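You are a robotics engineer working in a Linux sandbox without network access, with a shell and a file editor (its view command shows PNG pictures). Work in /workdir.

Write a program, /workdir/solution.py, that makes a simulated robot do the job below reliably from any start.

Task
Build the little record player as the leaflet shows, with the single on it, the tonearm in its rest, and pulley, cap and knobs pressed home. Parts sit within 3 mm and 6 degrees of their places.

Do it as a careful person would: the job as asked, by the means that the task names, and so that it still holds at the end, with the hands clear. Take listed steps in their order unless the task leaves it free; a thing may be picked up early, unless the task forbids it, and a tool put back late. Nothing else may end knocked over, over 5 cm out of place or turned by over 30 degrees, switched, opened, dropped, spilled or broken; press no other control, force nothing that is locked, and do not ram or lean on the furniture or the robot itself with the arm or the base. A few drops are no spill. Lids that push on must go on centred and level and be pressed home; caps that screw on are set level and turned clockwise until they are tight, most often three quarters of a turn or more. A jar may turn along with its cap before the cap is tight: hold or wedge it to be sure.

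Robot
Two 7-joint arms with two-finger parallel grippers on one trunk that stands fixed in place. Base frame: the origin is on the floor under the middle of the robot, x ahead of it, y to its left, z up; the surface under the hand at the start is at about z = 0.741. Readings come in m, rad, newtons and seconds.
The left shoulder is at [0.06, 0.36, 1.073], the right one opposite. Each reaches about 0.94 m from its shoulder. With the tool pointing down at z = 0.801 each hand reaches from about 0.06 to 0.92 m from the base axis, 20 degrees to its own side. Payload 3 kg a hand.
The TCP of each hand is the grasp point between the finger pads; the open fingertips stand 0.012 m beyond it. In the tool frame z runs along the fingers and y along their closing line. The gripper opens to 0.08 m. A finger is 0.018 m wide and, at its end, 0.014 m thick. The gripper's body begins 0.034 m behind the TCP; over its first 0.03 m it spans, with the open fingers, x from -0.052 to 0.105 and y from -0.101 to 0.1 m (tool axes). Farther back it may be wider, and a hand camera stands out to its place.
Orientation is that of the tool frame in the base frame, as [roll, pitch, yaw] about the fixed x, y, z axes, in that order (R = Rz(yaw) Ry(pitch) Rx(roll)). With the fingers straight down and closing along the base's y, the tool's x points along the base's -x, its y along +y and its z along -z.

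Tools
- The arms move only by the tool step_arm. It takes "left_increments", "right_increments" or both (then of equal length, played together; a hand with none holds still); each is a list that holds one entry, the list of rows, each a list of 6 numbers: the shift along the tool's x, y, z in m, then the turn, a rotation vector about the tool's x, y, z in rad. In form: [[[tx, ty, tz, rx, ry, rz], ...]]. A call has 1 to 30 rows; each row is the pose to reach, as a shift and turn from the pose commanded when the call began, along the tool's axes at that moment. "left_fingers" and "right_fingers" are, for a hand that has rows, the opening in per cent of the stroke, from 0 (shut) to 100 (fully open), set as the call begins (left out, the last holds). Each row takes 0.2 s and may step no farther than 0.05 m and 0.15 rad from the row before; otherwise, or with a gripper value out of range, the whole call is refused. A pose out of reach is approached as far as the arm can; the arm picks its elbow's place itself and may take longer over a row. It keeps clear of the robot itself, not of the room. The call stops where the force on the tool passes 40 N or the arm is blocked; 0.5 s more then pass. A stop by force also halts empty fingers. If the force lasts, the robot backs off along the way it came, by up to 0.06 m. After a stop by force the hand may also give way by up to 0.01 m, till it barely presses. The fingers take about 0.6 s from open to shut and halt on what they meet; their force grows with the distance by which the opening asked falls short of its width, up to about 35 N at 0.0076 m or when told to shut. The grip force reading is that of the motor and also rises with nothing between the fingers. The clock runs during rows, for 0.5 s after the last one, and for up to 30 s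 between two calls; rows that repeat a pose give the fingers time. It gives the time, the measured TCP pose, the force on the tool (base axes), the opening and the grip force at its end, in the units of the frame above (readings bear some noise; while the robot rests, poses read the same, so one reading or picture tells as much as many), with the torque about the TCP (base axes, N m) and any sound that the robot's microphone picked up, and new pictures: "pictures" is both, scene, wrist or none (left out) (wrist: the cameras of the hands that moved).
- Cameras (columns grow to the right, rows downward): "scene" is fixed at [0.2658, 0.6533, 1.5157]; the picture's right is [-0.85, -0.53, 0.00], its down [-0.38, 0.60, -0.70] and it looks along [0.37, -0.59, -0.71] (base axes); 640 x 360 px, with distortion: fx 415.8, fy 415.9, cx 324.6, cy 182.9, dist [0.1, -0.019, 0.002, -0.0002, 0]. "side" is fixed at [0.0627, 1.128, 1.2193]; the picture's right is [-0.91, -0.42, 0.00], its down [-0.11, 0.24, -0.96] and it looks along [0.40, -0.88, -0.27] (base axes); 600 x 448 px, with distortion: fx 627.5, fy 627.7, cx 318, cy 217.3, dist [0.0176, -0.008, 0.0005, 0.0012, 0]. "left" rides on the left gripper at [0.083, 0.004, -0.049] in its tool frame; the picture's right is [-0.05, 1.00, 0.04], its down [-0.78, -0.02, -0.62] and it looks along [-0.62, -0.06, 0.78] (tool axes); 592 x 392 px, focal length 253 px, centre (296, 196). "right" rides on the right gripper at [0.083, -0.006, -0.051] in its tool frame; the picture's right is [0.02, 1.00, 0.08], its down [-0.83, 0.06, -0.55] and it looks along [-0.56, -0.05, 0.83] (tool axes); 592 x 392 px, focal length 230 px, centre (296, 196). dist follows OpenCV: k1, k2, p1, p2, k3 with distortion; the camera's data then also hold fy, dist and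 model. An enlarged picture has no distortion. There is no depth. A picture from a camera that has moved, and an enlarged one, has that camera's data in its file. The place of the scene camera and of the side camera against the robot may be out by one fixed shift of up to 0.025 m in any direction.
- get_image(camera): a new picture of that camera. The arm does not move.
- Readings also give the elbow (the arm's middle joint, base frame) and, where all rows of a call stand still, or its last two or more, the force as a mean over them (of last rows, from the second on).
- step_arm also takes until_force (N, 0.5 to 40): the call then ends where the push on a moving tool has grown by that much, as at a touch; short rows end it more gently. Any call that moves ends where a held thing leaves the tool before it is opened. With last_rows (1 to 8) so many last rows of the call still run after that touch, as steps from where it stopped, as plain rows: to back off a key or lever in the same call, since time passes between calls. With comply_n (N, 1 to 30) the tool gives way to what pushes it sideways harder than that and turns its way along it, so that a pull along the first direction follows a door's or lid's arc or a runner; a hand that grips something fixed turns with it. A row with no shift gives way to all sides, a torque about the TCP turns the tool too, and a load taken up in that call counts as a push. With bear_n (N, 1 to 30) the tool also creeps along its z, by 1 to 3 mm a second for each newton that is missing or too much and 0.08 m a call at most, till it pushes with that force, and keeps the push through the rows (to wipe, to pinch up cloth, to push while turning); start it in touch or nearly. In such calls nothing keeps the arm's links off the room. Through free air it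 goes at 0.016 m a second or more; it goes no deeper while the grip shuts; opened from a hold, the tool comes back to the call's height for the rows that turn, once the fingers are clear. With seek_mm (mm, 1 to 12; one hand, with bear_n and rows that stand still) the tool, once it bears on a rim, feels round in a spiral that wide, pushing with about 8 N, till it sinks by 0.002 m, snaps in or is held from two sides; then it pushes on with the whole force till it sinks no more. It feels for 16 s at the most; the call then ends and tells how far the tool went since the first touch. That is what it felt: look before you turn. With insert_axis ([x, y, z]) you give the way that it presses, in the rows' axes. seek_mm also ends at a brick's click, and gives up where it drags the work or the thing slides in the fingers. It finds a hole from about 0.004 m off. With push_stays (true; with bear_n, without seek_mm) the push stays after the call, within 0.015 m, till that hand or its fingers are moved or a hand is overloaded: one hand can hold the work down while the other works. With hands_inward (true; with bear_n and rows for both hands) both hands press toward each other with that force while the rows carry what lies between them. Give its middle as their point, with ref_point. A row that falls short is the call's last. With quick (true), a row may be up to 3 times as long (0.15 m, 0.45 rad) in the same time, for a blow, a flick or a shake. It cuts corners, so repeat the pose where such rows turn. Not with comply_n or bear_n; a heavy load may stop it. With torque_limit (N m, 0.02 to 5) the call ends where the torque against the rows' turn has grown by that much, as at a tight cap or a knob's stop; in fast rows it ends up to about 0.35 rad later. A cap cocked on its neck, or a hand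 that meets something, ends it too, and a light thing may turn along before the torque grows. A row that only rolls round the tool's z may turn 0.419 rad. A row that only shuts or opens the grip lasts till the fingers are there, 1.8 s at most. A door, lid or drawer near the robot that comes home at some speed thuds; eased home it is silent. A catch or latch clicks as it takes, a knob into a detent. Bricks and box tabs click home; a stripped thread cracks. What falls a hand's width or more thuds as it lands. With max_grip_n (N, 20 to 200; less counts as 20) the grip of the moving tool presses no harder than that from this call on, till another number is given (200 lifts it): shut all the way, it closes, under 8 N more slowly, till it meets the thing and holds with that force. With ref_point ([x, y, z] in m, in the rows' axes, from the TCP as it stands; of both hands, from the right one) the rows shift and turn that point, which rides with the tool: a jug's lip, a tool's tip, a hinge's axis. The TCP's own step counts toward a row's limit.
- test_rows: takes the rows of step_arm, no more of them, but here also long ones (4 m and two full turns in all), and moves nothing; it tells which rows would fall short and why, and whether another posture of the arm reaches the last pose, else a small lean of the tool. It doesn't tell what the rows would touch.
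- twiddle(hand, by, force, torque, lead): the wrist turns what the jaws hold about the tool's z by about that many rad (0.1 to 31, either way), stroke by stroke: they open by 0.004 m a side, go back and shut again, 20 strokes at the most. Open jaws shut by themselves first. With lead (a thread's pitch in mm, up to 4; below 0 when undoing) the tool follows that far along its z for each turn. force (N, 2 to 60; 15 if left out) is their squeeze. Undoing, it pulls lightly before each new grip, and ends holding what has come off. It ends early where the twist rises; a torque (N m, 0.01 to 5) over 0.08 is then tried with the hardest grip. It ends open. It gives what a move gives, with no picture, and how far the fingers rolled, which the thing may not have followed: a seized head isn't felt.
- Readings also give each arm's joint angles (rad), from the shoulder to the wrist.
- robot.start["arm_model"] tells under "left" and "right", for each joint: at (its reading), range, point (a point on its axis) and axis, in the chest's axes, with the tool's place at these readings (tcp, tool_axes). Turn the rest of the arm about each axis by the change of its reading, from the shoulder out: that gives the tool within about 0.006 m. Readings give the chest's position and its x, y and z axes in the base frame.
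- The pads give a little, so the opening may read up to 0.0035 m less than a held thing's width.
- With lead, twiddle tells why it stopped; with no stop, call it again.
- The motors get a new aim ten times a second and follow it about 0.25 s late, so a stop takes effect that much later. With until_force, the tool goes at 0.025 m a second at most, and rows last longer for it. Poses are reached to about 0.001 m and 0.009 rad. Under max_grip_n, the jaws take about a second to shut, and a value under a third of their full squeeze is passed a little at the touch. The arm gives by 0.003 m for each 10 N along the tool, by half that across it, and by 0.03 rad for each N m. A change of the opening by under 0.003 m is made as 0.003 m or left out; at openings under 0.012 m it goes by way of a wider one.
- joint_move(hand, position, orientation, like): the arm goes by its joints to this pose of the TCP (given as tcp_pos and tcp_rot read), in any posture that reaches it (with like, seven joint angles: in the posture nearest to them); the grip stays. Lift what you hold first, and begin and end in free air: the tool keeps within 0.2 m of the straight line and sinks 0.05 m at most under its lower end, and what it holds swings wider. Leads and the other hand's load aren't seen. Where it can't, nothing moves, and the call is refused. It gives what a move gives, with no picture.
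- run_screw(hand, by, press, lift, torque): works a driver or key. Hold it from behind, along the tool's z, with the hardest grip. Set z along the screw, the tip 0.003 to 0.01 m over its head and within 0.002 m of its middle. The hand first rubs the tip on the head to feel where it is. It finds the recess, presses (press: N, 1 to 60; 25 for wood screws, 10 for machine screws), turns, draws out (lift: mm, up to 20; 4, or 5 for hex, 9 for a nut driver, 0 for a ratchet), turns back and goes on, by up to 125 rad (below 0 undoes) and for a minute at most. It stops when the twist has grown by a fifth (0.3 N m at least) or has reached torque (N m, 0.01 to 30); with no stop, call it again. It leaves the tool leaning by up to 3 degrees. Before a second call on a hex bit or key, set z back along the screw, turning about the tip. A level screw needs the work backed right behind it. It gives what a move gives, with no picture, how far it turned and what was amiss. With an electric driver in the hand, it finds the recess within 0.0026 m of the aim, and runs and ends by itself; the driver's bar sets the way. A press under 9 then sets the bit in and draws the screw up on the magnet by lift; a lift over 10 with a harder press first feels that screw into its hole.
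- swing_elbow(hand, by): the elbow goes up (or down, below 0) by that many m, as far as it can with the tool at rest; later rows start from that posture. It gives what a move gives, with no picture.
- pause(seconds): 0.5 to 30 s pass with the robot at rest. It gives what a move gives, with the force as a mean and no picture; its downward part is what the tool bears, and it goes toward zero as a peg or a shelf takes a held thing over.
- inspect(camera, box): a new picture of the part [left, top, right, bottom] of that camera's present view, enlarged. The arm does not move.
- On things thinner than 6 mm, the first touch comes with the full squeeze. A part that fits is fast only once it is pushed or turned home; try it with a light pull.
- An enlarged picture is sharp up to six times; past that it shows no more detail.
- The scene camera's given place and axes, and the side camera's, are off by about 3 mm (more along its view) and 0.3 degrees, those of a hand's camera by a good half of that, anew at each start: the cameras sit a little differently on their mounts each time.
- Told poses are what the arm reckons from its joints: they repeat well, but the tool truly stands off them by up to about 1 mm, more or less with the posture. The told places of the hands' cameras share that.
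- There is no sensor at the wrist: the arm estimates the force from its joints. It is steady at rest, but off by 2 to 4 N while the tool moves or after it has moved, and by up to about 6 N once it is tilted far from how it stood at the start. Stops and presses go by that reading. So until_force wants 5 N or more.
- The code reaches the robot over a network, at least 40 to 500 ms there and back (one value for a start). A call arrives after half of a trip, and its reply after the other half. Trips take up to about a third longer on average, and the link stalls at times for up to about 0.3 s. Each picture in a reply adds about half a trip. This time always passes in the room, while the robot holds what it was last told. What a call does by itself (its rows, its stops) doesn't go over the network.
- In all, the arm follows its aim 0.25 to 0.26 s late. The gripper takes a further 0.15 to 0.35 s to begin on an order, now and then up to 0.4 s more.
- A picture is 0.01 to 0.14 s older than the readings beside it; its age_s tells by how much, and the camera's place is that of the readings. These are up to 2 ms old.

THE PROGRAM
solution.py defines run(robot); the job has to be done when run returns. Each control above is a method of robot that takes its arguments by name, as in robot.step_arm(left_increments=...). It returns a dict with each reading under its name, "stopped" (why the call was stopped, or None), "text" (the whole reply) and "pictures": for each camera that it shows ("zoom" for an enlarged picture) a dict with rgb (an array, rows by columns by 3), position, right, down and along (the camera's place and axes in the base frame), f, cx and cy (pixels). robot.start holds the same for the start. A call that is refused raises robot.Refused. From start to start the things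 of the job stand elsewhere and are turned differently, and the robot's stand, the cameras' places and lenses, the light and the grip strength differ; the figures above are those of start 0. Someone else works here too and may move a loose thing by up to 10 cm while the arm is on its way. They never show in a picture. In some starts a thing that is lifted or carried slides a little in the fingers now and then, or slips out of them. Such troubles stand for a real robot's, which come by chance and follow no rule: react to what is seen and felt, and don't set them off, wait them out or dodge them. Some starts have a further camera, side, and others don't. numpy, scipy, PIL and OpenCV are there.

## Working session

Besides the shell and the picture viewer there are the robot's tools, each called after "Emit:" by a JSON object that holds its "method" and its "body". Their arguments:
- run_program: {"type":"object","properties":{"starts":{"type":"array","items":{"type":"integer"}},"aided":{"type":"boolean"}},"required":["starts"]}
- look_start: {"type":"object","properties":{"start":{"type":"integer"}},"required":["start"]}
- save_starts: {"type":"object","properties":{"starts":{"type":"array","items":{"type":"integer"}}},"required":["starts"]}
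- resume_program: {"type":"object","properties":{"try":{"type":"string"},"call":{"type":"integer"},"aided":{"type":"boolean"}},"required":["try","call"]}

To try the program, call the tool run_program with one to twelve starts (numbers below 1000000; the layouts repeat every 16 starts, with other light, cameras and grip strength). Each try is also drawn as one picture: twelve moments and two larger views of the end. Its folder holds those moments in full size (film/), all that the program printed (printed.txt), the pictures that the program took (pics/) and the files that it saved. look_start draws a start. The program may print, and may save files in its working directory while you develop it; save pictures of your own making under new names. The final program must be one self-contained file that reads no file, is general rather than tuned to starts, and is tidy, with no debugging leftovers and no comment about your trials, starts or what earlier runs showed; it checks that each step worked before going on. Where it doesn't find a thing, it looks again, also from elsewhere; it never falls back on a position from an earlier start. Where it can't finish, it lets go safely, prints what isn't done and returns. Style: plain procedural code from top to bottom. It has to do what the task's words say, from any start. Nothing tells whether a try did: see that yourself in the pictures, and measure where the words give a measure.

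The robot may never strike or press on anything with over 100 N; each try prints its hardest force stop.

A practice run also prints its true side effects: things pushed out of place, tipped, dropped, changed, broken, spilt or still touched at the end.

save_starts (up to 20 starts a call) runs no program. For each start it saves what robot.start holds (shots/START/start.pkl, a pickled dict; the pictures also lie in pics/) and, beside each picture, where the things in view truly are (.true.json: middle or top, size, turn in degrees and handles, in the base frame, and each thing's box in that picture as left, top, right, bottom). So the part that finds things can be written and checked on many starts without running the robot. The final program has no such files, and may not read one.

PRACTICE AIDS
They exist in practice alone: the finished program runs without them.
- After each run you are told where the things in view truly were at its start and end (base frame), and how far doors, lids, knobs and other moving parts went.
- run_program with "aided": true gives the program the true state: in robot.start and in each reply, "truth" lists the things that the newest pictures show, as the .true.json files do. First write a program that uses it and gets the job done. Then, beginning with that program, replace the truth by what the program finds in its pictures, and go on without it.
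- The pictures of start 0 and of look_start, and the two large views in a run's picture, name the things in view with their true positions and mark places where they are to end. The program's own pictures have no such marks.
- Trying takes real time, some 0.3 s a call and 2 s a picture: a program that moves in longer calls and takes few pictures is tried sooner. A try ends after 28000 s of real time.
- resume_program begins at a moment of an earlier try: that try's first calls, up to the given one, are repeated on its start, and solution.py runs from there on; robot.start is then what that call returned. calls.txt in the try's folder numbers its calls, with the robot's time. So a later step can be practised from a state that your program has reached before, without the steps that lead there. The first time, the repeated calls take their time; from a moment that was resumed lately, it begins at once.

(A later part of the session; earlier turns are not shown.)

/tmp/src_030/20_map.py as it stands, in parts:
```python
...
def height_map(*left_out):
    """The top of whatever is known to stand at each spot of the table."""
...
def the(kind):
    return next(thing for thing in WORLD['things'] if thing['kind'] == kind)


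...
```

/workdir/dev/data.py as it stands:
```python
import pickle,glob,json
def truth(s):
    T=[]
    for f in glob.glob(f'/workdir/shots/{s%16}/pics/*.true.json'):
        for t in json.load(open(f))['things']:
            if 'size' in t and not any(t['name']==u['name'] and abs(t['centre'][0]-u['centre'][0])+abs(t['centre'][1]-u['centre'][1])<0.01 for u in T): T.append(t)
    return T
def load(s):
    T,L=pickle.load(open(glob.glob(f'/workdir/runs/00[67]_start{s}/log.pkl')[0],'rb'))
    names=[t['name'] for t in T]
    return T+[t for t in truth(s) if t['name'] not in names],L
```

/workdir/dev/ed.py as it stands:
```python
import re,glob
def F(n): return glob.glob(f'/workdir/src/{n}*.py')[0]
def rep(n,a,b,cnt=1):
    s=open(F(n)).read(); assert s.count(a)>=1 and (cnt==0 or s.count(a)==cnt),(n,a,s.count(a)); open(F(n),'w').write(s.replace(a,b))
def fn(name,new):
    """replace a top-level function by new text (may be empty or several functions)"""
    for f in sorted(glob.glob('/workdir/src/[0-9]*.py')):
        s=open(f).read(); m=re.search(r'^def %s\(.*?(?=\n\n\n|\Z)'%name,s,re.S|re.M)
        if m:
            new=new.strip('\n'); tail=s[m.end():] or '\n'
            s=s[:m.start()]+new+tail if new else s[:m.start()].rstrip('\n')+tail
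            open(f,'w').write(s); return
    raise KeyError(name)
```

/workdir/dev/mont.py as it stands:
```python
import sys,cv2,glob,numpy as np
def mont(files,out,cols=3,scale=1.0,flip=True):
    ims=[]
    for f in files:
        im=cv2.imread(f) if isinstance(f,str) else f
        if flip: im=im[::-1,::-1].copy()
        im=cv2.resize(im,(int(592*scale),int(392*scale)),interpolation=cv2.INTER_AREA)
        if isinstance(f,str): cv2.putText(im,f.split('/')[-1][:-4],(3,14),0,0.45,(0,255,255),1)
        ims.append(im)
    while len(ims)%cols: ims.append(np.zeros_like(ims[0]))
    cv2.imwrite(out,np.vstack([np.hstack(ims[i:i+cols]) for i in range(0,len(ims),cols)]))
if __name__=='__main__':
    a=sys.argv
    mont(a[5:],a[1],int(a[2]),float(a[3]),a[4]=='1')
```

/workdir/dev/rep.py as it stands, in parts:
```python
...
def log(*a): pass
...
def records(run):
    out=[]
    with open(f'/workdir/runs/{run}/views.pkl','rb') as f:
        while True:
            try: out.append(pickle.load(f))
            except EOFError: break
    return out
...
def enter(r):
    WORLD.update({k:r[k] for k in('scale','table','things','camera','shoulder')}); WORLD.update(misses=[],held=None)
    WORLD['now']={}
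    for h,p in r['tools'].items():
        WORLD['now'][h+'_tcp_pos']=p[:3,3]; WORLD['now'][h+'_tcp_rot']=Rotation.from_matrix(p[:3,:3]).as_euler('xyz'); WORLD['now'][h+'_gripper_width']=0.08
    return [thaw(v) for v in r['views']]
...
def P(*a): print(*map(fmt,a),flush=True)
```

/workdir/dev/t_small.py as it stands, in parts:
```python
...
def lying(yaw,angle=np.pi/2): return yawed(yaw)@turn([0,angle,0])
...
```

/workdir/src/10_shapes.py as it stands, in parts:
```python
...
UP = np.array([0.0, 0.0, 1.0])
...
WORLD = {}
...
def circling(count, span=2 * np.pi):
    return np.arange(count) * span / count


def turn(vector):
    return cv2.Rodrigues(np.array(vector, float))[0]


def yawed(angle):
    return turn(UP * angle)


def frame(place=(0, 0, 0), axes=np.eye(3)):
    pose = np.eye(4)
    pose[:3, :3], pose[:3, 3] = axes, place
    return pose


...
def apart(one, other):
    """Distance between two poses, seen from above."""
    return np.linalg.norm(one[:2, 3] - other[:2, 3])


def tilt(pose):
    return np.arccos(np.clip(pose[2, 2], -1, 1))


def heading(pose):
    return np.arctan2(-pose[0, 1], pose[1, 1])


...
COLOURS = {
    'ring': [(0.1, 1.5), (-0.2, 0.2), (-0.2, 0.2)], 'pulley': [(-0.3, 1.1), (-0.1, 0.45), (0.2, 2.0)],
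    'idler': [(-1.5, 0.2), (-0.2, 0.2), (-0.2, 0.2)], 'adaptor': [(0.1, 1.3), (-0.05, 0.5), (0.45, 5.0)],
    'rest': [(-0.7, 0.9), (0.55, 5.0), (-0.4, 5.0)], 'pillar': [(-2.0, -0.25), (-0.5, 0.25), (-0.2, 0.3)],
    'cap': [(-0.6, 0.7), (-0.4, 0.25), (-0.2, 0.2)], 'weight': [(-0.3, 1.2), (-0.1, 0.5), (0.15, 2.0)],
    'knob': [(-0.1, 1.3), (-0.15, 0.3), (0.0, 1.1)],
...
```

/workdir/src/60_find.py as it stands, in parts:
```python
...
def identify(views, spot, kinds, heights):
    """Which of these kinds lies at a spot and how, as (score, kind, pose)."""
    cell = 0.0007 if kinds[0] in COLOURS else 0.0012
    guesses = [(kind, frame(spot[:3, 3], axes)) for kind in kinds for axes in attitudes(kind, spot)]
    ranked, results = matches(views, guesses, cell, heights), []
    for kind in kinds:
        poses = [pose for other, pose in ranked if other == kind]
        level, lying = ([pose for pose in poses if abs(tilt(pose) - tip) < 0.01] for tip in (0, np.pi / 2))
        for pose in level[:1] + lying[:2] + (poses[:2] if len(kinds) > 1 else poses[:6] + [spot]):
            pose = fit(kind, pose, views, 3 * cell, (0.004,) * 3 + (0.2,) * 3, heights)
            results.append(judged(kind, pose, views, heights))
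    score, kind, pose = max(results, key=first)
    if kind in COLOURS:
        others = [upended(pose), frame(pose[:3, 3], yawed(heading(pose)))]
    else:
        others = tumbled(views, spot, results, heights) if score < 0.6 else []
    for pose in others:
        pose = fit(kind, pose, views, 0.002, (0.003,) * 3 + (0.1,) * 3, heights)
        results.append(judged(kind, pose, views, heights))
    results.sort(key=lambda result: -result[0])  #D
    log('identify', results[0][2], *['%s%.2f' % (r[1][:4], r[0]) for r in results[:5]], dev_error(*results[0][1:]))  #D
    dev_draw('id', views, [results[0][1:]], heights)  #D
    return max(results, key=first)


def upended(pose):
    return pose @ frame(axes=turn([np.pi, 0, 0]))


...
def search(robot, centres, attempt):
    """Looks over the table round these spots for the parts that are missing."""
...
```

```bash
cd /workdir && df -h . | tail -1; cp -r src /tmp/src_033 && cat > dev/t_ly.py <<'E'
"""re-run identify on logged pictures of small parts whose truth is known"""
from rep import *
import off,re,os
for n in ('log','dev_draw','dev_error'): setattr(off,n,globals()[n])
rng=np.random.default_rng(0); S={}; bad=0; n=0; t0=time.time()
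CASES='/tmp/ly_cases.pkl'
if not os.path.exists(CASES):
    cases=[]
    for run in sorted(os.listdir('/workdir/runs')):
        if run<'022' or not os.path.exists(f'/workdir/runs/{run}/views.pkl'): continue
        L={int(l.split()[0][1:]):l for l in open(f'/workdir/runs/{run}/log.txt') if ' identify ' in l and 'TRUEERR' in l}
        want={}
        for c,l in L.items():
            m=re.search(r'TRUEERR \[(.*?)\] tilt (\d+)',l); e=np.array(m[1].split(),float)/1000; tt=int(m[2])
            if np.linalg.norm(e)<0.006 and 5<tt<175: want[c]=(e,tt)
        if not want: continue
        k=0
        for r in records(run):
            if r['tag']=='id' and r['call'] in want and r['items'][0][0] in COLOURS and k<4:
                e,tt=want[r['call']]; cases.append((run,r,r['items'][0][1][:3,3]-e,tt)); k+=1
    pickle.dump(cases,open(CASES,'wb'))
for run,r,true,tt in pickle.load(open(CASES,'rb')):
    kind,pose=r['items'][0]; views=enter(r)
    th=[t for t in WORLD['things'] if t['kind']==kind and apart(t['pose'],pose)<0.02]
    heights=height_map(*th,*([the('board')] if sys.argv[1]=='old' else []))
    sc,k,p=identify(views,frame(true+rng.normal(0,0.002,3)),list(COLOURS),heights)
    err=(p[:3,3]-true)*1000; S.setdefault(kind,[]).append(sc); n+=1
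    if k!=kind or np.hypot(*err[:2])>2 or abs(err[2])>2.6 or abs(np.degrees(tilt(p))-tt)>5 or sc<0.53: bad+=1; P(run,r['call'],kind,'->',k,sc,p,err,tt)
for k,v in S.items(): P(k,len(v),np.percentile(v,[0,10,50]))
P('bad',bad,'of',n,time.time()-t0)
E
cd dev && timeout 560 python t_ly.py old
```

```text
/dev/vda        252G   14G   68G  17% /
025_start35 113 pulley -> pulley 0.4838 <585.1 347.9 760.2 y-2.6 t86.6> [0.09 -0.13 0.18] 90
025_start35 117 pulley -> pulley 0.5127 <584.7 348.0 760.4 y-1.9 t90.0> [-0.26 0.01 0.42] 90
025_start35 180 pulley -> pulley 0.5039 <584.2 346.6 759.6 y-1.8 t90.8> [-0.85 -0.46 -0.42] 90
026_start50 114 ring -> ring 0.5093 <469.8 182.7 749.3 y180.0 t3.2> [-1.23 -1.38 -0.64] 46
026_start50 119 ring -> ring 0.7407 <470.6 182.0 749.7 y-176.6 t46.2> [-0.4 -2 -0.3] 46
029_start93 181 pulley -> pulley 0.4065 <574.0 282.8 761.2 y-144.3 t90.1> [-0.02 -0.2 2.21] 90
029_start93 185 pulley -> pulley 0.4765 <574.0 284.8 756.8 y34.8 t89.9> [0.01 1.85 -2.23] 90
```

```bash
cd /workdir/dev && python -c "
import pickle;c=pickle.load(open('/tmp/ly_cases.pkl','rb'));print(len(c))
from collections import Counter;print(Counter((x[1]['items'][0][0]) for x in c))"
(OMP_NUM_THREADS=1 python t_ly.py old > /tmp/ly_old.txt 2>&1 &) ; sleep 8
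python - <<'E'
from ed import *
rep('60',"""        for pose in level[:1] + lying[:2] + (poses[:2] if len(kinds) > 1 else poses[:6] + [spot]):""",
"""        for pose in level[:1] + lying[:2] + poses[:2 if len(kinds) > 1 else 6] + [spot]:""")
rep('60',"""        others = [upended(pose), frame(pose[:3, 3], yawed(heading(pose)))]
""","""        others = [upended(pose), frame(pose[:3, 3], yawed(heading(pose)))]
        others += [frame(pose[:3, 3], yawed(a) @ turn([0, np.pi / 2, 0])) @ frame(0.002 * UP)
                   for a in circling(16) if score < 0.6]
""")
E
OMP_NUM_THREADS=1 timeout 560 python t_ly.py new > /tmp/ly_new.txt; cat /tmp/ly_old.txt; echo; cat /tmp/ly_new.txt
```

```text
179
Counter({'pulley': 135, 'ring': 14, 'knob': 10, 'pillar': 7, 'idler': 5, 'adaptor': 4, 'rest': 2, 'cap': 2})
025_start35 113 pulley -> pulley 0.4838 <585.1 347.9 760.2 y-2.6 t86.6> [0.09 -0.13 0.18] 90
025_start35 117 pulley -> pulley 0.5127 <584.7 348.0 760.4 y-1.9 t90.0> [-0.26 0.01 0.42] 90
025_start35 180 pulley -> pulley 0.5039 <584.2 346.6 759.6 y-1.8 t90.8> [-0.85 -0.46 -0.42] 90
026_start50 114 ring -> ring 0.5093 <469.8 182.7 749.3 y180.0 t3.2> [-1.23 -1.38 -0.64] 46
026_start50 119 ring -> ring 0.7407 <470.6 182.0 749.7 y-176.6 t46.2> [-0.4 -2 -0.3] 46
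029_start93 181 pulley -> pulley 0.4065 <574.0 282.8 761.2 y-144.3 t90.1> [-0.02 -0.2 2.21] 90
029_start93 185 pulley -> pulley 0.4765 <574.0 284.8 756.8 y34.8 t89.9> [0.01 1.85 -2.23] 90

025_start35 113 pulley -> pulley 0.4838 <585.1 347.9 760.2 y-2.6 t86.6> [0.09 -0.13 0.18] 90
025_start35 117 pulley -> pulley 0.5127 <584.7 348.0 760.4 y-1.9 t90.0> [-0.26 0.01 0.42] 90
025_start35 180 pulley -> pulley 0.5039 <584.2 346.6 759.6 y-1.8 t90.8> [-0.85 -0.46 -0.42] 90
026_start50 114 ring -> ring 0.5093 <469.8 182.7 749.3 y180.0 t3.2> [-1.23 -1.38 -0.64] 46
026_start50 119 ring -> ring 0.7407 <470.6 182.0 749.7 y-176.6 t46.2> [-0.4 -2 -0.3] 46
```

```bash
cd /workdir && cat src/70_plan.py src/80_handle.py
```

```text
# ---------------------------------------------------------------- choosing grips

def sizes(thing):
    return WORLD['scale'] * np.array(SIZES[thing['kind']])


def seat_of(thing):
    return the('plinth')['pose'] @ frame(WORLD['scale'] * np.array(thing['seat']))


def rise_of(thing):
    """How high over its seat a part first meets its pin or socket."""
    _, _, _, foot, top = sizes(thing)
    return top - foot - WORLD['scale'] * thing['seat'][2]


def room(thing):
    """The height map without a thing, as it is and with two margins."""
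    heights = height_map(thing)
    return [heights, widened(heights, 0.003), widened(heights, 0.009)]


def crowding(maps, points):
    """A cost for a hand that comes close to other things, prohibitive where it would meet them."""
    depths = np.array([sunk(heights, points) for heights in maps])
    return np.clip(depths / 0.002, 0, 1) @ [40, 3, 1] + 2000 * max(depths[0], 0)


def leaning(pose):
    return np.pi - tilt(pose)


def upright(thing):
    """Whether a part can be taken from above, square to its own axis."""
    return thing['pose'][2, 2] > (0.97 if thing['kind'] in COLOURS else 0.8)


def closing_lines(thing):
    """The directions along which the fingers can close on a part, as (direction, width there, cost)."""
    kind, (x, y, z), width = thing['kind'], thing['pose'][:3, :3].T, sizes(thing)[0]
    if kind in ('tonearm', 'cartridge') or (kind == 'stud' and z[2] <= 0.97):
        return [(x if kind == 'tonearm' else y, width, 0)]
    if kind in ('rod', 'hub'):
        return [(turn(roll * y) @ x, width, 0) for roll in np.linspace(-0.4, 0.4, 11)]
    if kind == 'platter' or (kind != 'rest' and abs(z[2]) > 0.97):
        return [(unit(np.cross(z, way)), width, 0) for way in around(24)[:12]]
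    over_corners = [(way, np.ptp(extent(thing) @ way), 14) for way in around(24)[:12]]
    if kind == 'rest':
        return [(line, size, 0) for line, size in ((y, width), (x, 1.5 * width)) if abs(line[2]) < 0.72] + over_corners
    return [(unit(np.cross(z, UP)), width, 0)] + [(z, -2 * sizes(thing)[3], 0)] * int(abs(z[2]) < 0.2) + over_corners


def handholds(thing):
    """Where a part can be gripped, as (cost, piece).

    The tonearm also offers its rod, and the stud and the cartridge, by which the wrist can roll it upright.
    """
    if thing['kind'] != 'tonearm':
        return [(0, thing)]
    pose, back = thing['pose'], np.array([0, WORLD['scale'], 0])
    level = frame(pose[:3, 3], closing(pose[:3, 1]) * [-1, 1, -1])
    rods = [(y / 8 + 5 * (not upright(thing)), {'kind': 'rod', 'pose': level @ frame(-y * back)})
            for y in (25, 35, 50, 60, 80, 95, 110)]
    stubs = [(14 * upright(thing), {'kind': 'stud', 'pose': pose @ frame(33 * back)}),
             (2, {'kind': 'cartridge', 'pose': upended(pose @ frame(-143.25 * back))})]
    hub = thing if upright(thing) else {'kind': 'hub', 'pose': level}
    return [(0, hub)] + rods + [(cost, stub) for cost, stub in stubs if stub['pose'][2, 2] > -0.3]


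def closing(line):
    """Tool axes with the fingers closing along a line and pointing down as far as that lets them."""
    ahead = unit(np.cross(line, np.cross(line, UP)))
    return np.c_[np.cross(line, ahead), line, ahead]


def rim_grips(thing, maps):
    """Ways to take the single with one finger in its hole and one at its rim, the tips down on what lies under it."""
    width, ways = sizes(thing)[0] + 0.009, []
    points, tips = hand_points(width), np.vstack(finger_points(width, [12], 4))
    for way, side, share in itertools.product(around(36), (1, -1), (0, 0.5, 1)):
        hole, rim = placed(thing['pose'], np.outer([18.4, 87.4], WORLD['scale'] * way))
        goal = frame((hole + rim) / 2, closing(side * unit((rim - hole) * [1, 1, share])))
        goal = goal @ frame(-UP * max(sunk(maps[0], placed(goal, tips)), 0.003))
        depths = 12 - 1000 * placed(np.linalg.inv(goal), [hole, rim])[:, 2]
        if depths.min() > -1.5 and depths.max() < 19:
            cost = crowding(maps, placed(goal, points)) + 30 / (depths.min() + 3) + 0.4 * np.ptp(depths) + leaning(goal)
            ways += [(cost + strain(hand, goal, shifted(goal, 0.04 * UP)), hand, goal @ frame(0.002 * UP), width)
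                     for hand in SIDES]
    return ways


def grips(thing, maps, offsets=(0,)):
    """Ways to take a part, with the pads beside its middle by these offsets, as (cost, hand, tool pose, opening)."""
    if thing['kind'] == 'single':
        return rim_grips(thing, maps)
    pose, (_, low, high, _, _) = thing['pose'], sizes(thing)
    band = placed(pose, np.outer(np.arange(low, high, 0.0005), UP))
    if thing['kind'] in STUBS:
        slides = [high + 0.005]
    elif upright(thing):
        slides = np.unique(np.maximum(high + np.array([-0.002, 0.001, 0.004, 0.006]), low + 0.0135))
    else:
        slides = np.unique(np.maximum(low + np.array([0.008, 0.012, 0.015, 0.018]), 0))
    ways = []
    for (line, width, base), side in itertools.product(closing_lines(thing), (1, -1)):
        level = closing(side * line)
        square = np.arctan2(*(-pose[:3, 2] @ level)[::2])
        leans = square + np.array([-0.3, -0.15, 0, 0.15, 0.3, 0.6]) if upright(thing) else np.arange(-0.56, 0.85, 0.08)
        may_slide = abs(line @ pose[:3, 2]) < 0.5 and pose[2, 2] > -0.5
        for gap, offset in itertools.product((0.014, 0.007), offsets):
            points = hand_points(width + gap)
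            for lean, slide in itertools.product(leans, slides if may_slide else [0]):
                goal = frame(placed(pose, slide * UP) + offset * level[:, 0], level @ turn([0, lean, 0]))
                if thing['kind'] in STUBS:
                    tips = placed(relative(pose, goal), points[points[:, 2] > -0.015])
                    goal = shifted(goal, (low - tips[:, 2].min()) * pose[:3, 2])
                goal = shifted(goal, UP * np.clip(sunk(maps[0], placed(goal, points)) + 0.0013, 0, 0.014))
                x, _, z = 1000 * placed(np.linalg.inv(goal), band).T
                contact = 0.5 * np.sum((abs(x) < 7.5) & (z > -6.5) & (z < 11) & (abs(x) + z < 17))
                if contact >= 2.5:
                    cost = base + crowding(maps, placed(goal, points)) + 20 / contact + 2 * leaning(goal) + 0.01 / gap
                    cost += 400 * abs(offset)
                    ways += [(cost + strain(hand, goal, shifted(goal, 0.04 * UP)), hand, goal, width + gap)
                             for hand in SIDES]
    return ways


def seatings(thing, hand, grip, maps):
    """Tool poses that put a part, held at grip in the tool's frame, into its seat, as (cost, pose).

    The finger in the single's hole stays over the spindle; let go, the single slides down round the adaptor.
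    """
    seat, points, ways = seat_of(thing), hand_points(sizes(thing)[0] + 0.008), []
    inward = unit(the('plinth')['pose'][:3, 3] - seat[:3, 3])
    for angle in circling({'tonearm': 1, 'rest': 2}.get(thing['kind'], 24)):
        goal = seat @ frame(axes=yawed(angle)) @ np.linalg.inv(grip)
        if thing['kind'] == 'single':
            goal = shifted(goal, UP * np.clip(sunk(maps[2], placed(goal, points)) + 0.0005, 0, 0.03))
        if leaning(goal) < 0.5:
            ways.append((strain(hand, goal, shifted(goal, 0.05 * UP)) + crowding(maps, placed(goal, points))
                         + 6 * leaning(goal) + 0.2 * (1 + goal[:3, 0] @ inward), goal))
    return ways


def free_spots(thing, heights):
    """Open, flat spots on the felt or the plinth from which a hand can take a part to its seat, as (cost, place)."""
    seat, spots = seat_of(thing)[:3, 3], []
    need = np.linalg.norm(extent(thing) - thing['pose'][:3, 3], axis=1).max() + 0.012
    for base in (the('board')['pose'], the('plinth')['pose']):
        flat = np.abs(heights - base[2, 3]) < 0.001
        clear = cv2.distanceTransform(flat.astype(np.uint8), cv2.DIST_L2, 5) * MAP_CELL
        for spot in placed(base, lattice(np.arange(-0.36, 0.37, 0.015), np.arange(-0.15, 0.16, 0.015), [0])):
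            if height_at(clear, spot) > min(need, 0.05):
                onward = min(strain(hand, *(frame(p, pointing(bearing(hand, p), -0.3)) for p in (spot, seat)))
                             for hand in SIDES)
                way = np.linalg.norm(spot - seat) + np.linalg.norm(spot - thing['pose'][:3, 3])
                spots.append((onward + 2 * way + 60 * max(need + 0.025 - height_at(clear, spot), 0), spot))
    chosen = []
    for cost, spot in sorted(spots, key=first):
        if len(chosen) < 8 and all(np.linalg.norm(spot - other) > 0.07 for _, other in chosen):
            chosen.append((cost, spot))
    return chosen


def settling(thing):
    """The tilt from which a part that is let go still rights itself, with a margin."""
    return 0.5 * np.arctan2(sizes(thing)[0], -2 * sizes(thing)[3])


def tonearm_stance(thing, grip, limit):
    """The tool axes within this lean that hold the tonearm level and nearest to upright, or else on its side."""
    options = [pointing(0, lean) @ turn([roll, 0, 0]) for lean in np.linspace(-limit, limit, 19)
               for roll in np.linspace(-0.4, 0.4, 11)]
    tilts, slopes = np.transpose([(tilt(axes @ grip[:3]), abs(axes[2] @ grip[:3, 1])) for axes in options])
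    lying = tilts[np.argmin(tilts + 2 * slopes)] > settling(thing)
    misses = abs(tilts - np.pi / 2 * lying) + 2 * slopes
    return 8 + (8 + 6 * thing['stopovers']) * lying + (6 + 20 * lying) * misses.min(), options[misses.argmin()], lying


def stances(thing, grip):
    """Tool axes that bring a held part nearest to upright, or else onto its side, as (cost, axes, on its side)."""
    if thing['kind'] == 'tonearm':
        return [tonearm_stance(thing, grip, limit) for limit in (0.45, 0.6, 0.9)]
    leans = np.arange(-0.72, 1.1, 0.04)
    tilts = np.array([tilt(pointing(0, lean) @ grip[:3]) for lean in leans])
    choices = {np.argmin(tilts + 9 * (abs(leans) > limit)) for limit in (0.5, 0.62, 0.81, 0.93, 1.02)}
    standing = [(8 + 6 * tilts[k] + 15 * max(abs(leans[k] - 0.1) - 0.7, 0), pointing(0, leans[k]), False)
                for k in choices if tilts[k] < settling(thing)]
    choices = {np.argmin(abs(tilts - 1.5) + 9 * (abs(leans) > limit)) for limit in (0.5, 0.81, 0.93, 1.1)}
    return standing or [(16 + 40 * abs(tilts[k] - 1.5) + 6 * thing['stopovers'], pointing(0, leans[k]), True)
                        for k in choices]


def stopovers(thing, hand, grip, maps, spots):
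    """Tool poses that set a held part down for a new grip, or bring it as low as the hand can, as (cost, pose)."""
    (width, _, _, foot, _), long = sizes(thing), thing['kind'] == 'tonearm'
    points, body, ways = hand_points(max(width, -2 * foot) + 0.008), np.vstack(lumps(thing['kind'], grip)), []
    for base, axes, lying in stances(thing, grip):
        height = -(body @ axes[2]).min()
        fall = max(0.001 - (points @ axes[2]).min() - height, 0)
        base += fall * (400 if lying else 3000)
        for (extra, spot), yaw in itertools.product(spots, circling(12)):
            goal = frame(spot - yawed(yaw) @ axes @ grip[:3, 3] * [1, 1, 0] + (height + fall) * UP, yawed(yaw) @ axes)
            cost = base + extra + strain(hand, goal) + crowding(maps, placed(goal, points))
            cost += 30 * (np.ptp(height_at(maps[0], extent({**thing, 'pose': goal @ grip}))) > 0.003)
            if lying:
                place, lean = (placed(goal @ grip, [0, 0.03, 0.02]), 0.8) if long else (spot, 0.7)
                following = frame([*place[:2], spot[2] + 0.016], pointing(np.arctan2(*(goal @ grip)[1::-1, 2]), lean))
                cost += crowding(maps, placed(following, points)) + min(strain(other, following) for other in SIDES)
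            ways.append((cost, goal))
    return ways


def cheapest(ways, start):
    """The best of these (cost, pose), with a liking for those that need no further turn from start."""
    angles = [np.linalg.norm(difference(start, goal)[3:]) for _, goal in ways]
    return min([(cost + 0.3 * angle + 0.4 * (angle > 0.15), goal) for (cost, goal), angle in zip(ways, angles)],
               key=first, default=(np.inf, start))


def destination(thing, hand, start, grip, maps, spots, may_seat=True):
    """Where best to take a part from the tool pose start, as (cost, tool pose, whether that is its seat)."""
    direct = (*cheapest(seatings(thing, hand, grip, maps) if may_seat else [], start), True)
    if direct[0] < 9:
        return direct
    return min(direct, (*cheapest(stopovers(thing, hand, grip, maps, spots), start), False), key=first)


def choose_grip(thing, offsets=(0,)):
    """The grip that is best together with what has to follow it, as (hand, tool pose, opening), or None."""
    maps, ways = room(thing), []
    spots = free_spots(thing, maps[0])
    detour = 8 + min(map(first, spots), default=0)
    for extra, piece in handholds(thing):
        for cost, hand, goal, width in grips(piece, maps, offsets):
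            cost += extra + 0.1 * abs(heading(goal))
            cost += sum(3 * (goal[:3, 1] @ other[:3, 1]) ** 4 for other in thing['tried'] if apart(goal, other) < 0.01)
            askew = leaning(relative(goal, thing['pose']))
            lying = askew > 1 + settling(thing) or abs(goal[:3, 1] @ thing['pose'][:3, 2]) > 0.75
            least = cost + detour * (askew > 0.5) + (8 + 6 * thing['stopovers']) * lying
            ways.append((least + 30 * max(askew - 2.4, 0), cost, hand, goal, width))
    best, chosen = 90, None
    for least, cost, hand, goal, width in sorted((way for way in ways if way[1] < 50), key=first)[:250]:
        if least > best - 0.5:
            break
        onward = destination(thing, hand, goal, relative(goal, thing['pose']), maps, spots)[0]
        if cost + onward < best and onward < 60:
            best, chosen = cost + onward, (hand, goal, width)
    log('grip', thing['kind'], best, *(chosen or ()))  #D
    return chosen


# ---------------------------------------------------------------- handling a part with one hand

# The ways a part can slip between the pads: shifts and turns in the tool's axes.
SLIPS = np.array([(x, 0, z, 0, 0, 0) for x in np.linspace(-0.005, 0.005, 5) for z in np.linspace(-0.005, 0.01, 7)]
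                 + [(0, 0, 0, *(angle * axis)) for angle in (-0.36, -0.24, -0.14, -0.06, 0.06, 0.14, 0.24, 0.36)
                    for axis in np.eye(3)[1:]])


def release(robot, hand):
    """Opens the fingers a little and draws the hand back."""
    follow(robot, hand, [tool(hand)] * 3, width=max(opening(hand), 0.008) + 0.009)
    WORLD['held'] = None
    back = aim(hand) @ frame(-0.02 * UP)
    follow(robot, hand, [back, shifted(back, 0.02 * UP)], step=0.012)


def unmoved(robot, hand, thing):
    """A last look at a part from over it; tells whether it still lies there."""
    kind, heights = thing['kind'], height_map(thing, the('board'))
    views = [snap(robot, hand, np.vstack([extent(thing), patch(thing['pose'][:3, 3], 0.025, 0.025)]))]
    score, pose = best_fit(kind, [thing['pose']], views, 0.002, (0.002, 0.002, 0.0002, 0, 0, 0.02), heights)
    log('before grip', score, (pose - thing['pose'])[:3, 3] * 1000, dev_error(kind, pose))  #D
    dev_draw('pre', views, [(kind, pose)], heights)  #D
    if drawn(views[0], kind, thing['pose'], heights)[3] < 0.3:
        return True
    if score < 0.3 or apart(pose, thing['pose']) > 0.004:
        return False
    thing['pose'] = pose
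    return True


def lift(robot, hand, thing):
    """Lifts a gripped part; one that brings the plinth up with it is set back. Tells whether it came free."""
    start, on_pin = aim(hand), apart(thing['pose'], seat_of(thing)) < 0.004
    clear = (seat_of(thing) - thing['pose'])[2, 3] + rise_of(thing) + 0.005
    follow(robot, hand, [shifted(start, max(0.025, clear * on_pin) * UP)], step=0.003 if on_pin else 0.006)
    if on_pin and not plinth_in_place(robot, hand, thing):
        lower(robot, hand, start, np.arange(0.024, 0, -0.002))
        release(robot, hand)
        return False
    return True


def take(robot, thing, hand, goal, width):
    """Grips a part and lifts it clear; tells whether it is between the fingers."""
    before, back = thing['pose'], -closing(goal[:3, 1])[:, 2]
    seen_twice = any(apart(goal, other) < 0.004 for other in thing['tried'])
    thing['tried'].append(goal)
    if not travel(robot, hand, shifted(goal, (0.03 - sizes(thing)[3]) * back)):
        return False
    if not unmoved(robot, hand, thing) and not seen_twice:
        return False
    goal = shifted(goal, (thing['pose'] - before)[:3, 3])
    set_fingers(robot, hand, width)
    way_down = [shifted(goal, height * back) for height in (0.028, 0.022, 0.016, 0.012, 0.008, 0.004, 0.002, 0)]
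    if not follow(robot, hand, way_down, step=0.007, until_force=9) and not near(tool(hand), goal, 0.0035, 0.03):
        log('BLOCKED')  #D
        follow(robot, hand, [shifted(goal, 0.04 * back)])
        return False
    set_fingers(robot, hand, 0)
    if empty(hand) or not width - 0.019 < opening(hand) < width - 0.004:
        log('EMPTY')  #D
        release(robot, hand)
        return False
    grip = relative(tool(hand), thing['pose'])
    thing.update(hand=hand, grip=grip, first_grip=grip, match=0.7, tried=[])
    WORLD['held'] = thing
    return lift(robot, hand, thing)


def measure_grip(robot, hand, thing):
    """Measures how a part sits in the fingers now; if it matches worse than before, it may have slipped."""
    kind, axes, play = thing['kind'], tool(hand)[:3, :3], (0.002,) * 3 + (0.08,) * 3
    expected = thing['pose'] = tool(hand) @ thing['grip']
    views = [snap(robot, hand, np.vstack([extent(thing), patch(expected[:3, 3], 0.024, 0.024)]))]
    score, pose = best_fit(kind, [expected, tool(hand) @ thing['first_grip']], views, 0.002, play)
    scores = [score]  #D
    for size in (1, 0.4) if score < 0.88 * thing['match'] else ():
        slipped = [frame(pose[:3, 3] + axes @ slip[:3], turn(axes @ slip[3:]) @ pose[:3, :3]) for slip in size * SLIPS]
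        rival = best_fit(kind, slipped, views, 0.002, play)
        if rival[0] > score + 0.04:
            score, pose = rival
        scores.append(score)  #D
    log('held', np.round(scores, 2), 'change', (relative(tool(hand), pose) - thing['grip'])[:3, 3] * 1000, np.degrees(axes.T @ expected[:3, :3] @ difference(expected, pose)[3:]), dev_error(kind, pose))  #D
    dev_draw('held', views, [(kind, pose)], None)  #D
    if score > 0.3:
        thing.update(pose=pose, grip=relative(tool(hand), pose), match=max(score, 0.6))


def lower(robot, hand, goal, heights, force=9):
    """Lowers a hand through these heights over a pose till it meets something; returns the height that is left."""
    follow(robot, hand, [shifted(goal, height * UP) for height in heights], until_force=force)
    return (tool(hand) - goal)[2, 3]


def insert(robot, hand, goal, rise, spiral):
    """Lowers a held part by feel onto its pin, which it meets at rise over its seat; tells whether it went on."""
    follow(robot, hand, [shifted(goal, (rise + 0.006) * UP), shifted(goal, (rise + 0.003) * UP)], step=0.01)
    heights = np.r_[rise + np.arange(0.002, -0.004, -0.001), np.arange(rise - 0.005, 0, -0.002), 0]
    left = lower(robot, hand, goal, heights)
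    if left > 0.004 and not empty(hand):
        log('MET at', left * 1000, 'rise', rise * 1000)  #D
        left = lower(robot, hand, goal, np.r_[np.arange(left, 0, -0.001), 0], 14)
    if left > 0.004 and not empty(hand):
        down = -UP @ aim(hand)[:3, :3]
        follow(robot, hand, [aim(hand)] * 5, bear_n=10, seek_mm=spiral, insert_axis=down.tolist())
        log('SEEK', (tool(hand) - goal)[:3, 3] * 1000)  #D
        felt = (tool(hand) - goal)[:3, 3] * [1, 1, 0]
        goal = shifted(goal, unit(felt) * max(np.linalg.norm(felt) - 0.0015, 0))
        left = lower(robot, hand, goal, np.r_[np.arange((tool(hand) - goal)[2, 3], 0, -0.002), 0])
    log('down to', (tool(hand) - goal)[:3, 3] * 1000)  #D
    if left > 0.004:
        follow(robot, hand, [shifted(aim(hand), (rise + 0.014 - left) * UP)], step=0.005)
    return left <= 0.004


def carry(robot, hand, thing):
    """Takes a held part to its seat, or else to a spot where it can be gripped anew, and lets go of it."""
    spots, tries = free_spots(thing, height_map(thing)), 0
    for moves in range(12):
        if empty(hand) or overloaded():
            break
        measure_grip(robot, hand, thing)
        may_seat = tries < 3 and moves < 9
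        cost, goal, seated = destination(thing, hand, tool(hand), thing['grip'], room(thing), spots, may_seat)
        log('destination', cost, goal, seated)  #D
        above = shifted(goal, (rise_of(thing) + 0.014 if seated else 0.019) * UP)
        if cost > 100:
            break
        if not near(tool(hand), above, 0.012, 0.15):
            travel(robot, hand, above)
            continue
        if not seated:
            thing['stopovers'] += 1
            lower(robot, hand, goal, np.arange(0.012, 0.002, -0.003))
            break
        tries, on_plinth = tries + 1, relative(the('plinth')['pose'], goal)
        spiral = 1 if thing['kind'] == 'weight' else 2 + tries
        if not plinth_in_place(robot, hand, thing):
            refind_plinth(robot, hand)
        elif insert(robot, hand, the('plinth')['pose'] @ on_plinth, rise_of(thing), spiral):
            thing['pose'] = frame(seat_of(thing)[:3, 3], (tool(hand) @ thing['grip'])[:3, :3])
            release(robot, hand)
            return
    put_down(robot, hand, thing)


def put_down(robot, hand, thing):
    """Lets go of a part as low as the hand can bring it; one that has fallen is expected down there, too."""
    heights, pose = height_map(thing), tool(hand) @ thing['grip']
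    gap = -sunk(heights, extent({**thing, 'pose': pose}))
    thing['pose'] = shifted(pose, -max(gap, 0) * UP)
    gap = min(gap, 0.0015 - sunk(heights, placed(tool(hand), hand_points(opening(hand) + 0.009))))
    if empty(hand): log('LOST', tool(hand))  #D
    if gap > 0 and not empty(hand):
        lower(robot, hand, aim(hand), -np.r_[np.arange(0, gap, 0.003), gap + 0.0005])
    release(robot, hand)


def press(robot, thing, force):
    """Presses a part down with the shut fingertips; tells whether it took that force."""
    maps, points = room(thing), hand_points(0)
    top, sink = placed(thing['pose'], -sizes(thing)[3] * UP), (thing['pose'] - seat_of(thing))[2, 3] * UP
    goals = [frame(top, pointing(yaw, lean)) @ frame([0.005 * np.sign(lean), 0, -0.012])
             for yaw in circling(24) for lean in (-0.3, -0.15, 0, 0.15, 0.3)]
    _, hand, goal = min(((strain(hand, goal) + 0.2 * abs(heading(goal)) + apart(tool(hand), goal) + 12 * leaning(goal)
                          + crowding(maps, placed(goal, points) - sink), hand, goal)
                         for hand in SIDES for goal in goals), key=first)
    if not travel(robot, hand, shifted(goal, 0.05 * UP)):
        return False
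    set_fingers(robot, hand, 0)
    follow(robot, hand, [shifted(goal, 0.004 * UP)], step=0.015)
    pressed = not follow(robot, hand, [shifted(goal, -0.02 * UP)], step=0.00125, until_force=force)
    log('pressed', (tool(hand) - goal)[:3, 3] * 1000)  #D
    follow(robot, hand, [shifted(aim(hand), 0.05 * UP)], step=0.015)
    return pressed
```

```bash
cd /workdir && cat src/85_single.py src/90_job.py
```

```text
# ---------------------------------------------------------------- moving the single while its hole is filled

# The way of the single's rim as it is tipped over the peg and pushed on till it leans on the stand: rise and push.
PRISE = np.array([(0, 1), (6, 1.2), (12, 1.5), (17.5, 4.2), (23, 7), (40, 24), (40, 32), (28, 58)]) / 1000


def pegged(thing):
    """Whether the single still sits on its stand, whose peg fills its hole."""
    stand = the('board')['pose'] @ frame(WORLD['scale'] * np.array([290, 55, 36]))
    return thing['kind'] == 'single' and apart(thing['pose'], stand) < 0.02 and tilt(thing['pose']) < 0.12


def prising(thing, angle, facing, rise, push):
    """The tool pose whose outer pad has raised the single's rim and pushed it in, the inner tip clear of the peg."""
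    scale, width, depth = WORLD['scale'], sizes(thing)[0] + 0.004, 0.015
    out = np.sqrt((117.4 * scale) ** 2 - rise ** 2) - 30 * scale - push
    roll = np.arcsin(max(6 * scale + 0.001 + depth - rise, 0) / width)
    rim = frame(thing['pose'][:3, 3], yawed(angle)) @ frame([0, out, rise], turn([-roll, 0, 0]))
    return rim @ frame(axes=pointing(np.pi * (facing < 0))) @ frame([0, -facing * width / 2, depth - 0.012])


def slid(thing, angle, push=0.06, rise=-0.004, slope=0.33):
    """The single's pose when it has been pushed from this side, by default all the way."""
    return frame(thing['pose'][:3, 3], yawed(angle)) @ frame([0, -push, rise], turn([slope, 0, 0]))


def slide_cost(thing, angle, maps):
    """A cost for what the single would meet, or for the board that it would leave, if pushed from this side."""
    disc = WORLD['scale'] * np.vstack([radius * around(72) for radius in (52, 64, 76, 87.4)])
    points = np.vstack([placed(pose, disc) for pose in (slid(thing, angle, 0.025, 0.002, 0.41), slid(thing, angle))])
    points = points[np.linalg.norm(points - thing['pose'][:3, 3], axis=1) > 0.045]
    meets = [sunk(heights, points) > 0 for heights in maps]
    overhangs = height_at(maps[0], points).min() < the('board')['pose'][2, 3] - 0.005
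    return np.dot(meets, [8, 2, 1]) + 300 * max(sunk(maps[0], points), 0) + 1.5 * overhangs


def prise(robot, thing):
    """Tips the single up by its rim and pushes it over the peg, so that its hole is free for a finger."""
    maps, width, before, ways = room(thing), sizes(thing)[0] + 0.004, thing['pose'], []
    for hand, angle, facing in itertools.product(SIDES, circling(36), (1, -1)):
        poses = [prising(thing, angle, facing, *point) for point in [(0, -0.005), *PRISE]]
        cost = strain(hand, *poses, shifted(poses[0], 0.04 * UP)) + 0.1 * abs(heading(poses[0]))
        cost += max(crowding(maps, placed(pose, hand_points(width)) + 0.002 * UP) for pose in poses)
        cost += slide_cost(thing, angle, maps) + 3 * sum(apart(poses[0], other) < 0.03 for other in thing['tried'])
        ways.append((cost, hand, angle, facing))
    _, hand, angle, facing = min(ways)
    start = prising(thing, angle, facing, 0, -0.005)
    log('prise', *min(ways), start)  #D
    thing['tried'].append(start)
    if not travel(robot, hand, shifted(start, 0.04 * UP)) or not unmoved(robot, hand, thing):
        return
    thing['pose'] = before
    set_fingers(robot, hand, width)
    if lower(robot, hand, start, np.linspace(0.035, 0, 8)) < 0.002:
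        follow(robot, hand, [prising(thing, angle, facing, 0, 0.005)], step=0.0005, until_force=5)
        touch = (start - tool(hand))[:3, 3] @ yawed(angle)[:, 1] - 0.005
        log('touch', touch * 1000)  #D
        path = [prising(thing, angle, facing, rise, touch + push) for rise, push in PRISE]
        if follow(robot, hand, path, step=0.002, until_force=20):
            thing['pose'] = slid(thing, angle)
    release(robot, hand)


def nudge(robot, thing):
    """Pushes the single by its rim, with the sides of both fingers, till its hole slips over the adaptor."""
    seat, maps, ways = seat_of(thing), room(thing), []
    offset = (thing['pose'] - seat)[:3, 3] * [1, 1, 0]
    centre = np.r_[seat[:2, 3], extent(thing)[:, 2].min() + 0.0025]
    for swing, width, facing, lean in itertools.product(np.linspace(-0.4, 0.4, 9), (0.08, 0.05, 0.02), (1, -1),
                                                        (-0.3, 0, 0.3)):
        yaw = np.arctan2(offset[1], offset[0]) + swing
        rim = centre + yawed(yaw)[:, 0] * np.sqrt((87.4 * WORLD['scale']) ** 2 - (width / 2) ** 2)
        goal = frame(rim, pointing(yaw + np.pi * (facing < 0), lean)) @ frame([-0.01 * facing, 0, -0.006])
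        start = shifted(goal, offset + 0.005 * yawed(yaw)[:, 0])
        cost = max(crowding(maps, placed(pose, hand_points(width))) for pose in (start, goal))
        cost += 3 * abs(swing) + 3 * abs(lean) - 20 * width
        ways += [(cost + strain(hand, goal, shifted(start, 0.04 * UP)), hand, start, goal, width) for hand in SIDES]
    cost, hand, start, goal, width = min(ways, key=first)
    log('NUDGE', offset * 1000, cost, hand, start, goal, width)  #D
    if cost < 50 and travel(robot, hand, shifted(start, 0.04 * UP)):
        set_fingers(robot, hand, width)
        if lower(robot, hand, start, np.linspace(0.035, 0, 8)) < 0.003:
            follow(robot, hand, [goal], step=0.001, until_force=7)
        back = shifted(start, (tool(hand) - start)[2, 3] * UP)
        follow(robot, hand, [back, shifted(back, 0.04 * UP)], step=0.012)


# ---------------------------------------------------------------- the job

def misplacement(robot, thing):
    """How far a part that has just been seen is from its seat: sideways, in height, and by what angle."""
    pose = thing['pose']
    if 0.002 < apart(pose, seat_of(thing)) < 0.015:
        plinth_in_place(robot, min(SIDES, key=lambda hand: apart(tool(hand), pose)), thing)
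    seat, fold = seat_of(thing), {'tonearm': 1, 'rest': 2}.get(thing['kind'])
    twist = abs(wrapped(fold * (heading(pose) - heading(seat)))) / fold if fold else 0
    return apart(seat, pose), (pose - seat)[2, 3], max(tilt(pose), twist)


def mount(robot, thing):
    """Brings a part into its seat, looking after every move; tells whether it was seen there."""
    kind, presses, doubts = thing['kind'], 0, 0
    WORLD['snapped'] = False
    for _ in range(12):
        if doubts > 2 or not locate(robot, thing, doubts):
            return False
        aside, above, angle = misplacement(robot, thing)
        log('== ' + thing['kind'], 'aside', aside * 1000, 'above', above * 1000, 'angle', np.degrees(angle))  #D
        on_pin = aside < 0.004 and angle < (0.06 if kind == 'tonearm' else 0.1) and above < 0.012
        if on_pin and kind in PRESSED and presses < 2 and not WORLD['snapped']:
            presses += press(robot, thing, 30 + 5 * presses)
        elif on_pin and above < 0.003 + 0.002 * WORLD['snapped']:
            return True
        elif pegged(thing):
            prise(robot, thing)
        elif kind == 'single' and aside < 0.016 + 0.01 * doubts:
            nudge(robot, thing)
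        else:
            way, presses = choose_grip(thing) or choose_grip(thing, (-0.012, -0.006, 0.006, 0.012)), 0
            doubts += way is None
            if way and take(robot, thing, *way):
                carry(robot, way[0], thing)
    return False


def straighten(robot, thing):
    """Pinches a part that leans in its seat from both sides of where it ought to stand."""
    cost, hand, goal, width = min(grips({**thing, 'pose': seat_of(thing)}, room(thing)), key=first, default=(100,) * 4)
    log('STRAIGHTEN', cost, hand, goal, width)  #D
    if cost < 40 and travel(robot, hand, shifted(goal, 0.05 * UP)):
        set_fingers(robot, hand, width + 0.012)
        if lower(robot, hand, goal, np.linspace(0.03, 0, 8)) < 0.003:
            set_fingers(robot, hand, 0)
        release(robot, hand)


def review(robot):
    """Looks again at the parts that later steps may have shifted, and stands the rest upright if it leans."""
    for thing in map(the, ('single', 'rest', 'tonearm')):
        for attempt in range(3):
            found = examine(robot, seat_of(thing), [thing['kind']], attempt, thing)
            aside, above, angle = misplacement(robot, {**thing, **found}) if found else (np.inf,) * 3
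            log('REVIEW', thing['kind'], aside * 1000, above * 1000, np.degrees(angle))  #D
            thing['mounted'] = max(aside, above) < 0.003 and angle < 0.07
            if thing['mounted']:
                break
            if thing['kind'] == 'rest' and attempt < 2:
                straighten(robot, thing)


def begin(robot):
    start = robot.start
    WORLD.clear()
    WORLD.update(now=start, scale=0.00096, table=0.741, things=[], misses=[], blanks=[], held=None, snapped=False,
                 camera={}, shoulder={}, calm=dict.fromkeys(SIDES, 0))
    WORLD['aim'] = {hand: tool(hand) for hand in SIDES}
    for hand in SIDES:
        picture = start['pictures'][hand]
        WORLD['shoulder'][hand] = np.add(start['chest position'], start['arm_model'][hand]['point'][1])
        WORLD['camera'][hand] = {'mount': relative(tool(hand), camera_pose(picture)), 'correction': np.eye(4),
                                 'f': picture['f'], 'centre': np.array([picture['cx'], picture['cy']]),
                                 'size': np.array(picture['rgb'].shape[1::-1])}


def loose(kind):
    return [thing for thing in WORLD['things'] if thing['kind'] == kind and not thing.get('mounted')]


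def build(robot):
    """Goes through the leaflet's steps, up to the first one that fails."""
    if not find_bench(robot):
        return
    for attempt in range(2):
        if missing():
            search_table(robot, attempt)
    log('missing', missing())  #D
    for kind, seat in STEPS:
        for attempt in range(3):
            if not loose(kind):
                search_table(robot, attempt)
        if not loose(kind):
            return
        thing = max(loose(kind), key=lambda thing: thing['pose'][1, 3])
        thing.update(seat=seat, tried=[], stopovers=0)
        thing['mounted'] = mount(robot, thing)
        if not thing['mounted']:
            return
    review(robot)


def run(robot):
    robot = dev_wrap(robot)  #D
    begin(robot)
    try:
        build(robot)
    except robot.Refused as refusal:
        print(f'The robot refused a call: {refusal}')
        if WORLD['held']:
            put_down(robot, WORLD['held']['hand'], WORLD['held'])
    for hand in SIDES:
        travel(robot, hand, parked(hand), alone=False)
    dev_end(robot)  #D
    taken = [(thing['kind'], thing['seat']) for thing in WORLD['things'] if thing.get('mounted')]
    undone = [kind for kind, seat in STEPS if (kind, seat) not in taken]
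    if undone:
        print('Not done, these parts are not in their seats:', ', '.join(undone))
    else:
        print('The record player is built.')
```

```bash
cd /workdir; pgrep -af t_ly; cat /tmp/ly_old.txt; echo; cat /tmp/ly_new.txt; diff /tmp/src_033/60_find.py src/60_find.py
```

```text
025_start35 113 pulley -> pulley 0.4838 <585.1 347.9 760.2 y-2.6 t86.6> [0.09 -0.13 0.18] 90
025_start35 117 pulley -> pulley 0.5127 <584.7 348.0 760.4 y-1.9 t90.0> [-0.26 0.01 0.42] 90
025_start35 180 pulley -> pulley 0.5039 <584.2 346.6 759.6 y-1.8 t90.8> [-0.85 -0.46 -0.42] 90
026_start50 114 ring -> ring 0.5093 <469.8 182.7 749.3 y180.0 t3.2> [-1.23 -1.38 -0.64] 46
026_start50 119 ring -> ring 0.7407 <470.6 182.0 749.7 y-176.6 t46.2> [-0.4 -2 -0.3] 46
029_start93 181 pulley -> pulley 0.4065 <574.0 282.8 761.2 y-144.3 t90.1> [-0.02 -0.2 2.21] 90
029_start93 185 pulley -> pulley 0.4765 <574.0 284.8 756.8 y34.8 t89.9> [0.01 1.85 -2.23] 90
032_start135 122 pulley -> pulley 0.4476 <657.7 -111.1 745.2 y-177.0 t87.0> [0.76 -1.12 -2.83] 90
pulley 135 [0.41 0.59 0.72]
adaptor 4 [0.71 0.72 0.77]
rest 2 [0.57 0.6 0.72]
ring 14 [0.51 0.61 0.8]
pillar 7 [0.58 0.66 0.74]
idler 5 [0.73 0.73 0.75]
knob 10 [0.6 0.63 0.7]
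cap 2 [0.56 0.57 0.61]
bad 8 of 179 720.7

025_start35 113 pulley -> pulley 0.4838 <585.1 347.9 760.2 y-2.6 t86.6> [0.09 -0.13 0.18] 90
025_start35 117 pulley -> pulley 0.5127 <584.7 348.0 760.4 y-1.9 t90.0> [-0.26 0.01 0.42] 90
025_start35 180 pulley -> pulley 0.5039 <584.2 346.6 759.6 y-1.8 t90.8> [-0.85 -0.46 -0.42] 90
026_start50 114 ring -> ring 0.5093 <469.8 182.7 749.3 y180.0 t3.2> [-1.23 -1.38 -0.64] 46
026_start50 119 ring -> ring 0.7407 <470.6 182.0 749.7 y-176.6 t46.2> [-0.4 -2 -0.3] 46
213c213
<         for pose in level[:1] + lying[:2] + (poses[:2] if len(kinds) > 1 else poses[:6] + [spot]):
---
>         for pose in level[:1] + lying[:2] + poses[:2 if len(kinds) > 1 else 6] + [spot]:
218a219,220
>         others += [frame(pose[:3, 3], yawed(a) @ turn([0, np.pi / 2, 0])) @ frame(0.002 * UP)
>                    for a in circling(16) if score < 0.6]
```

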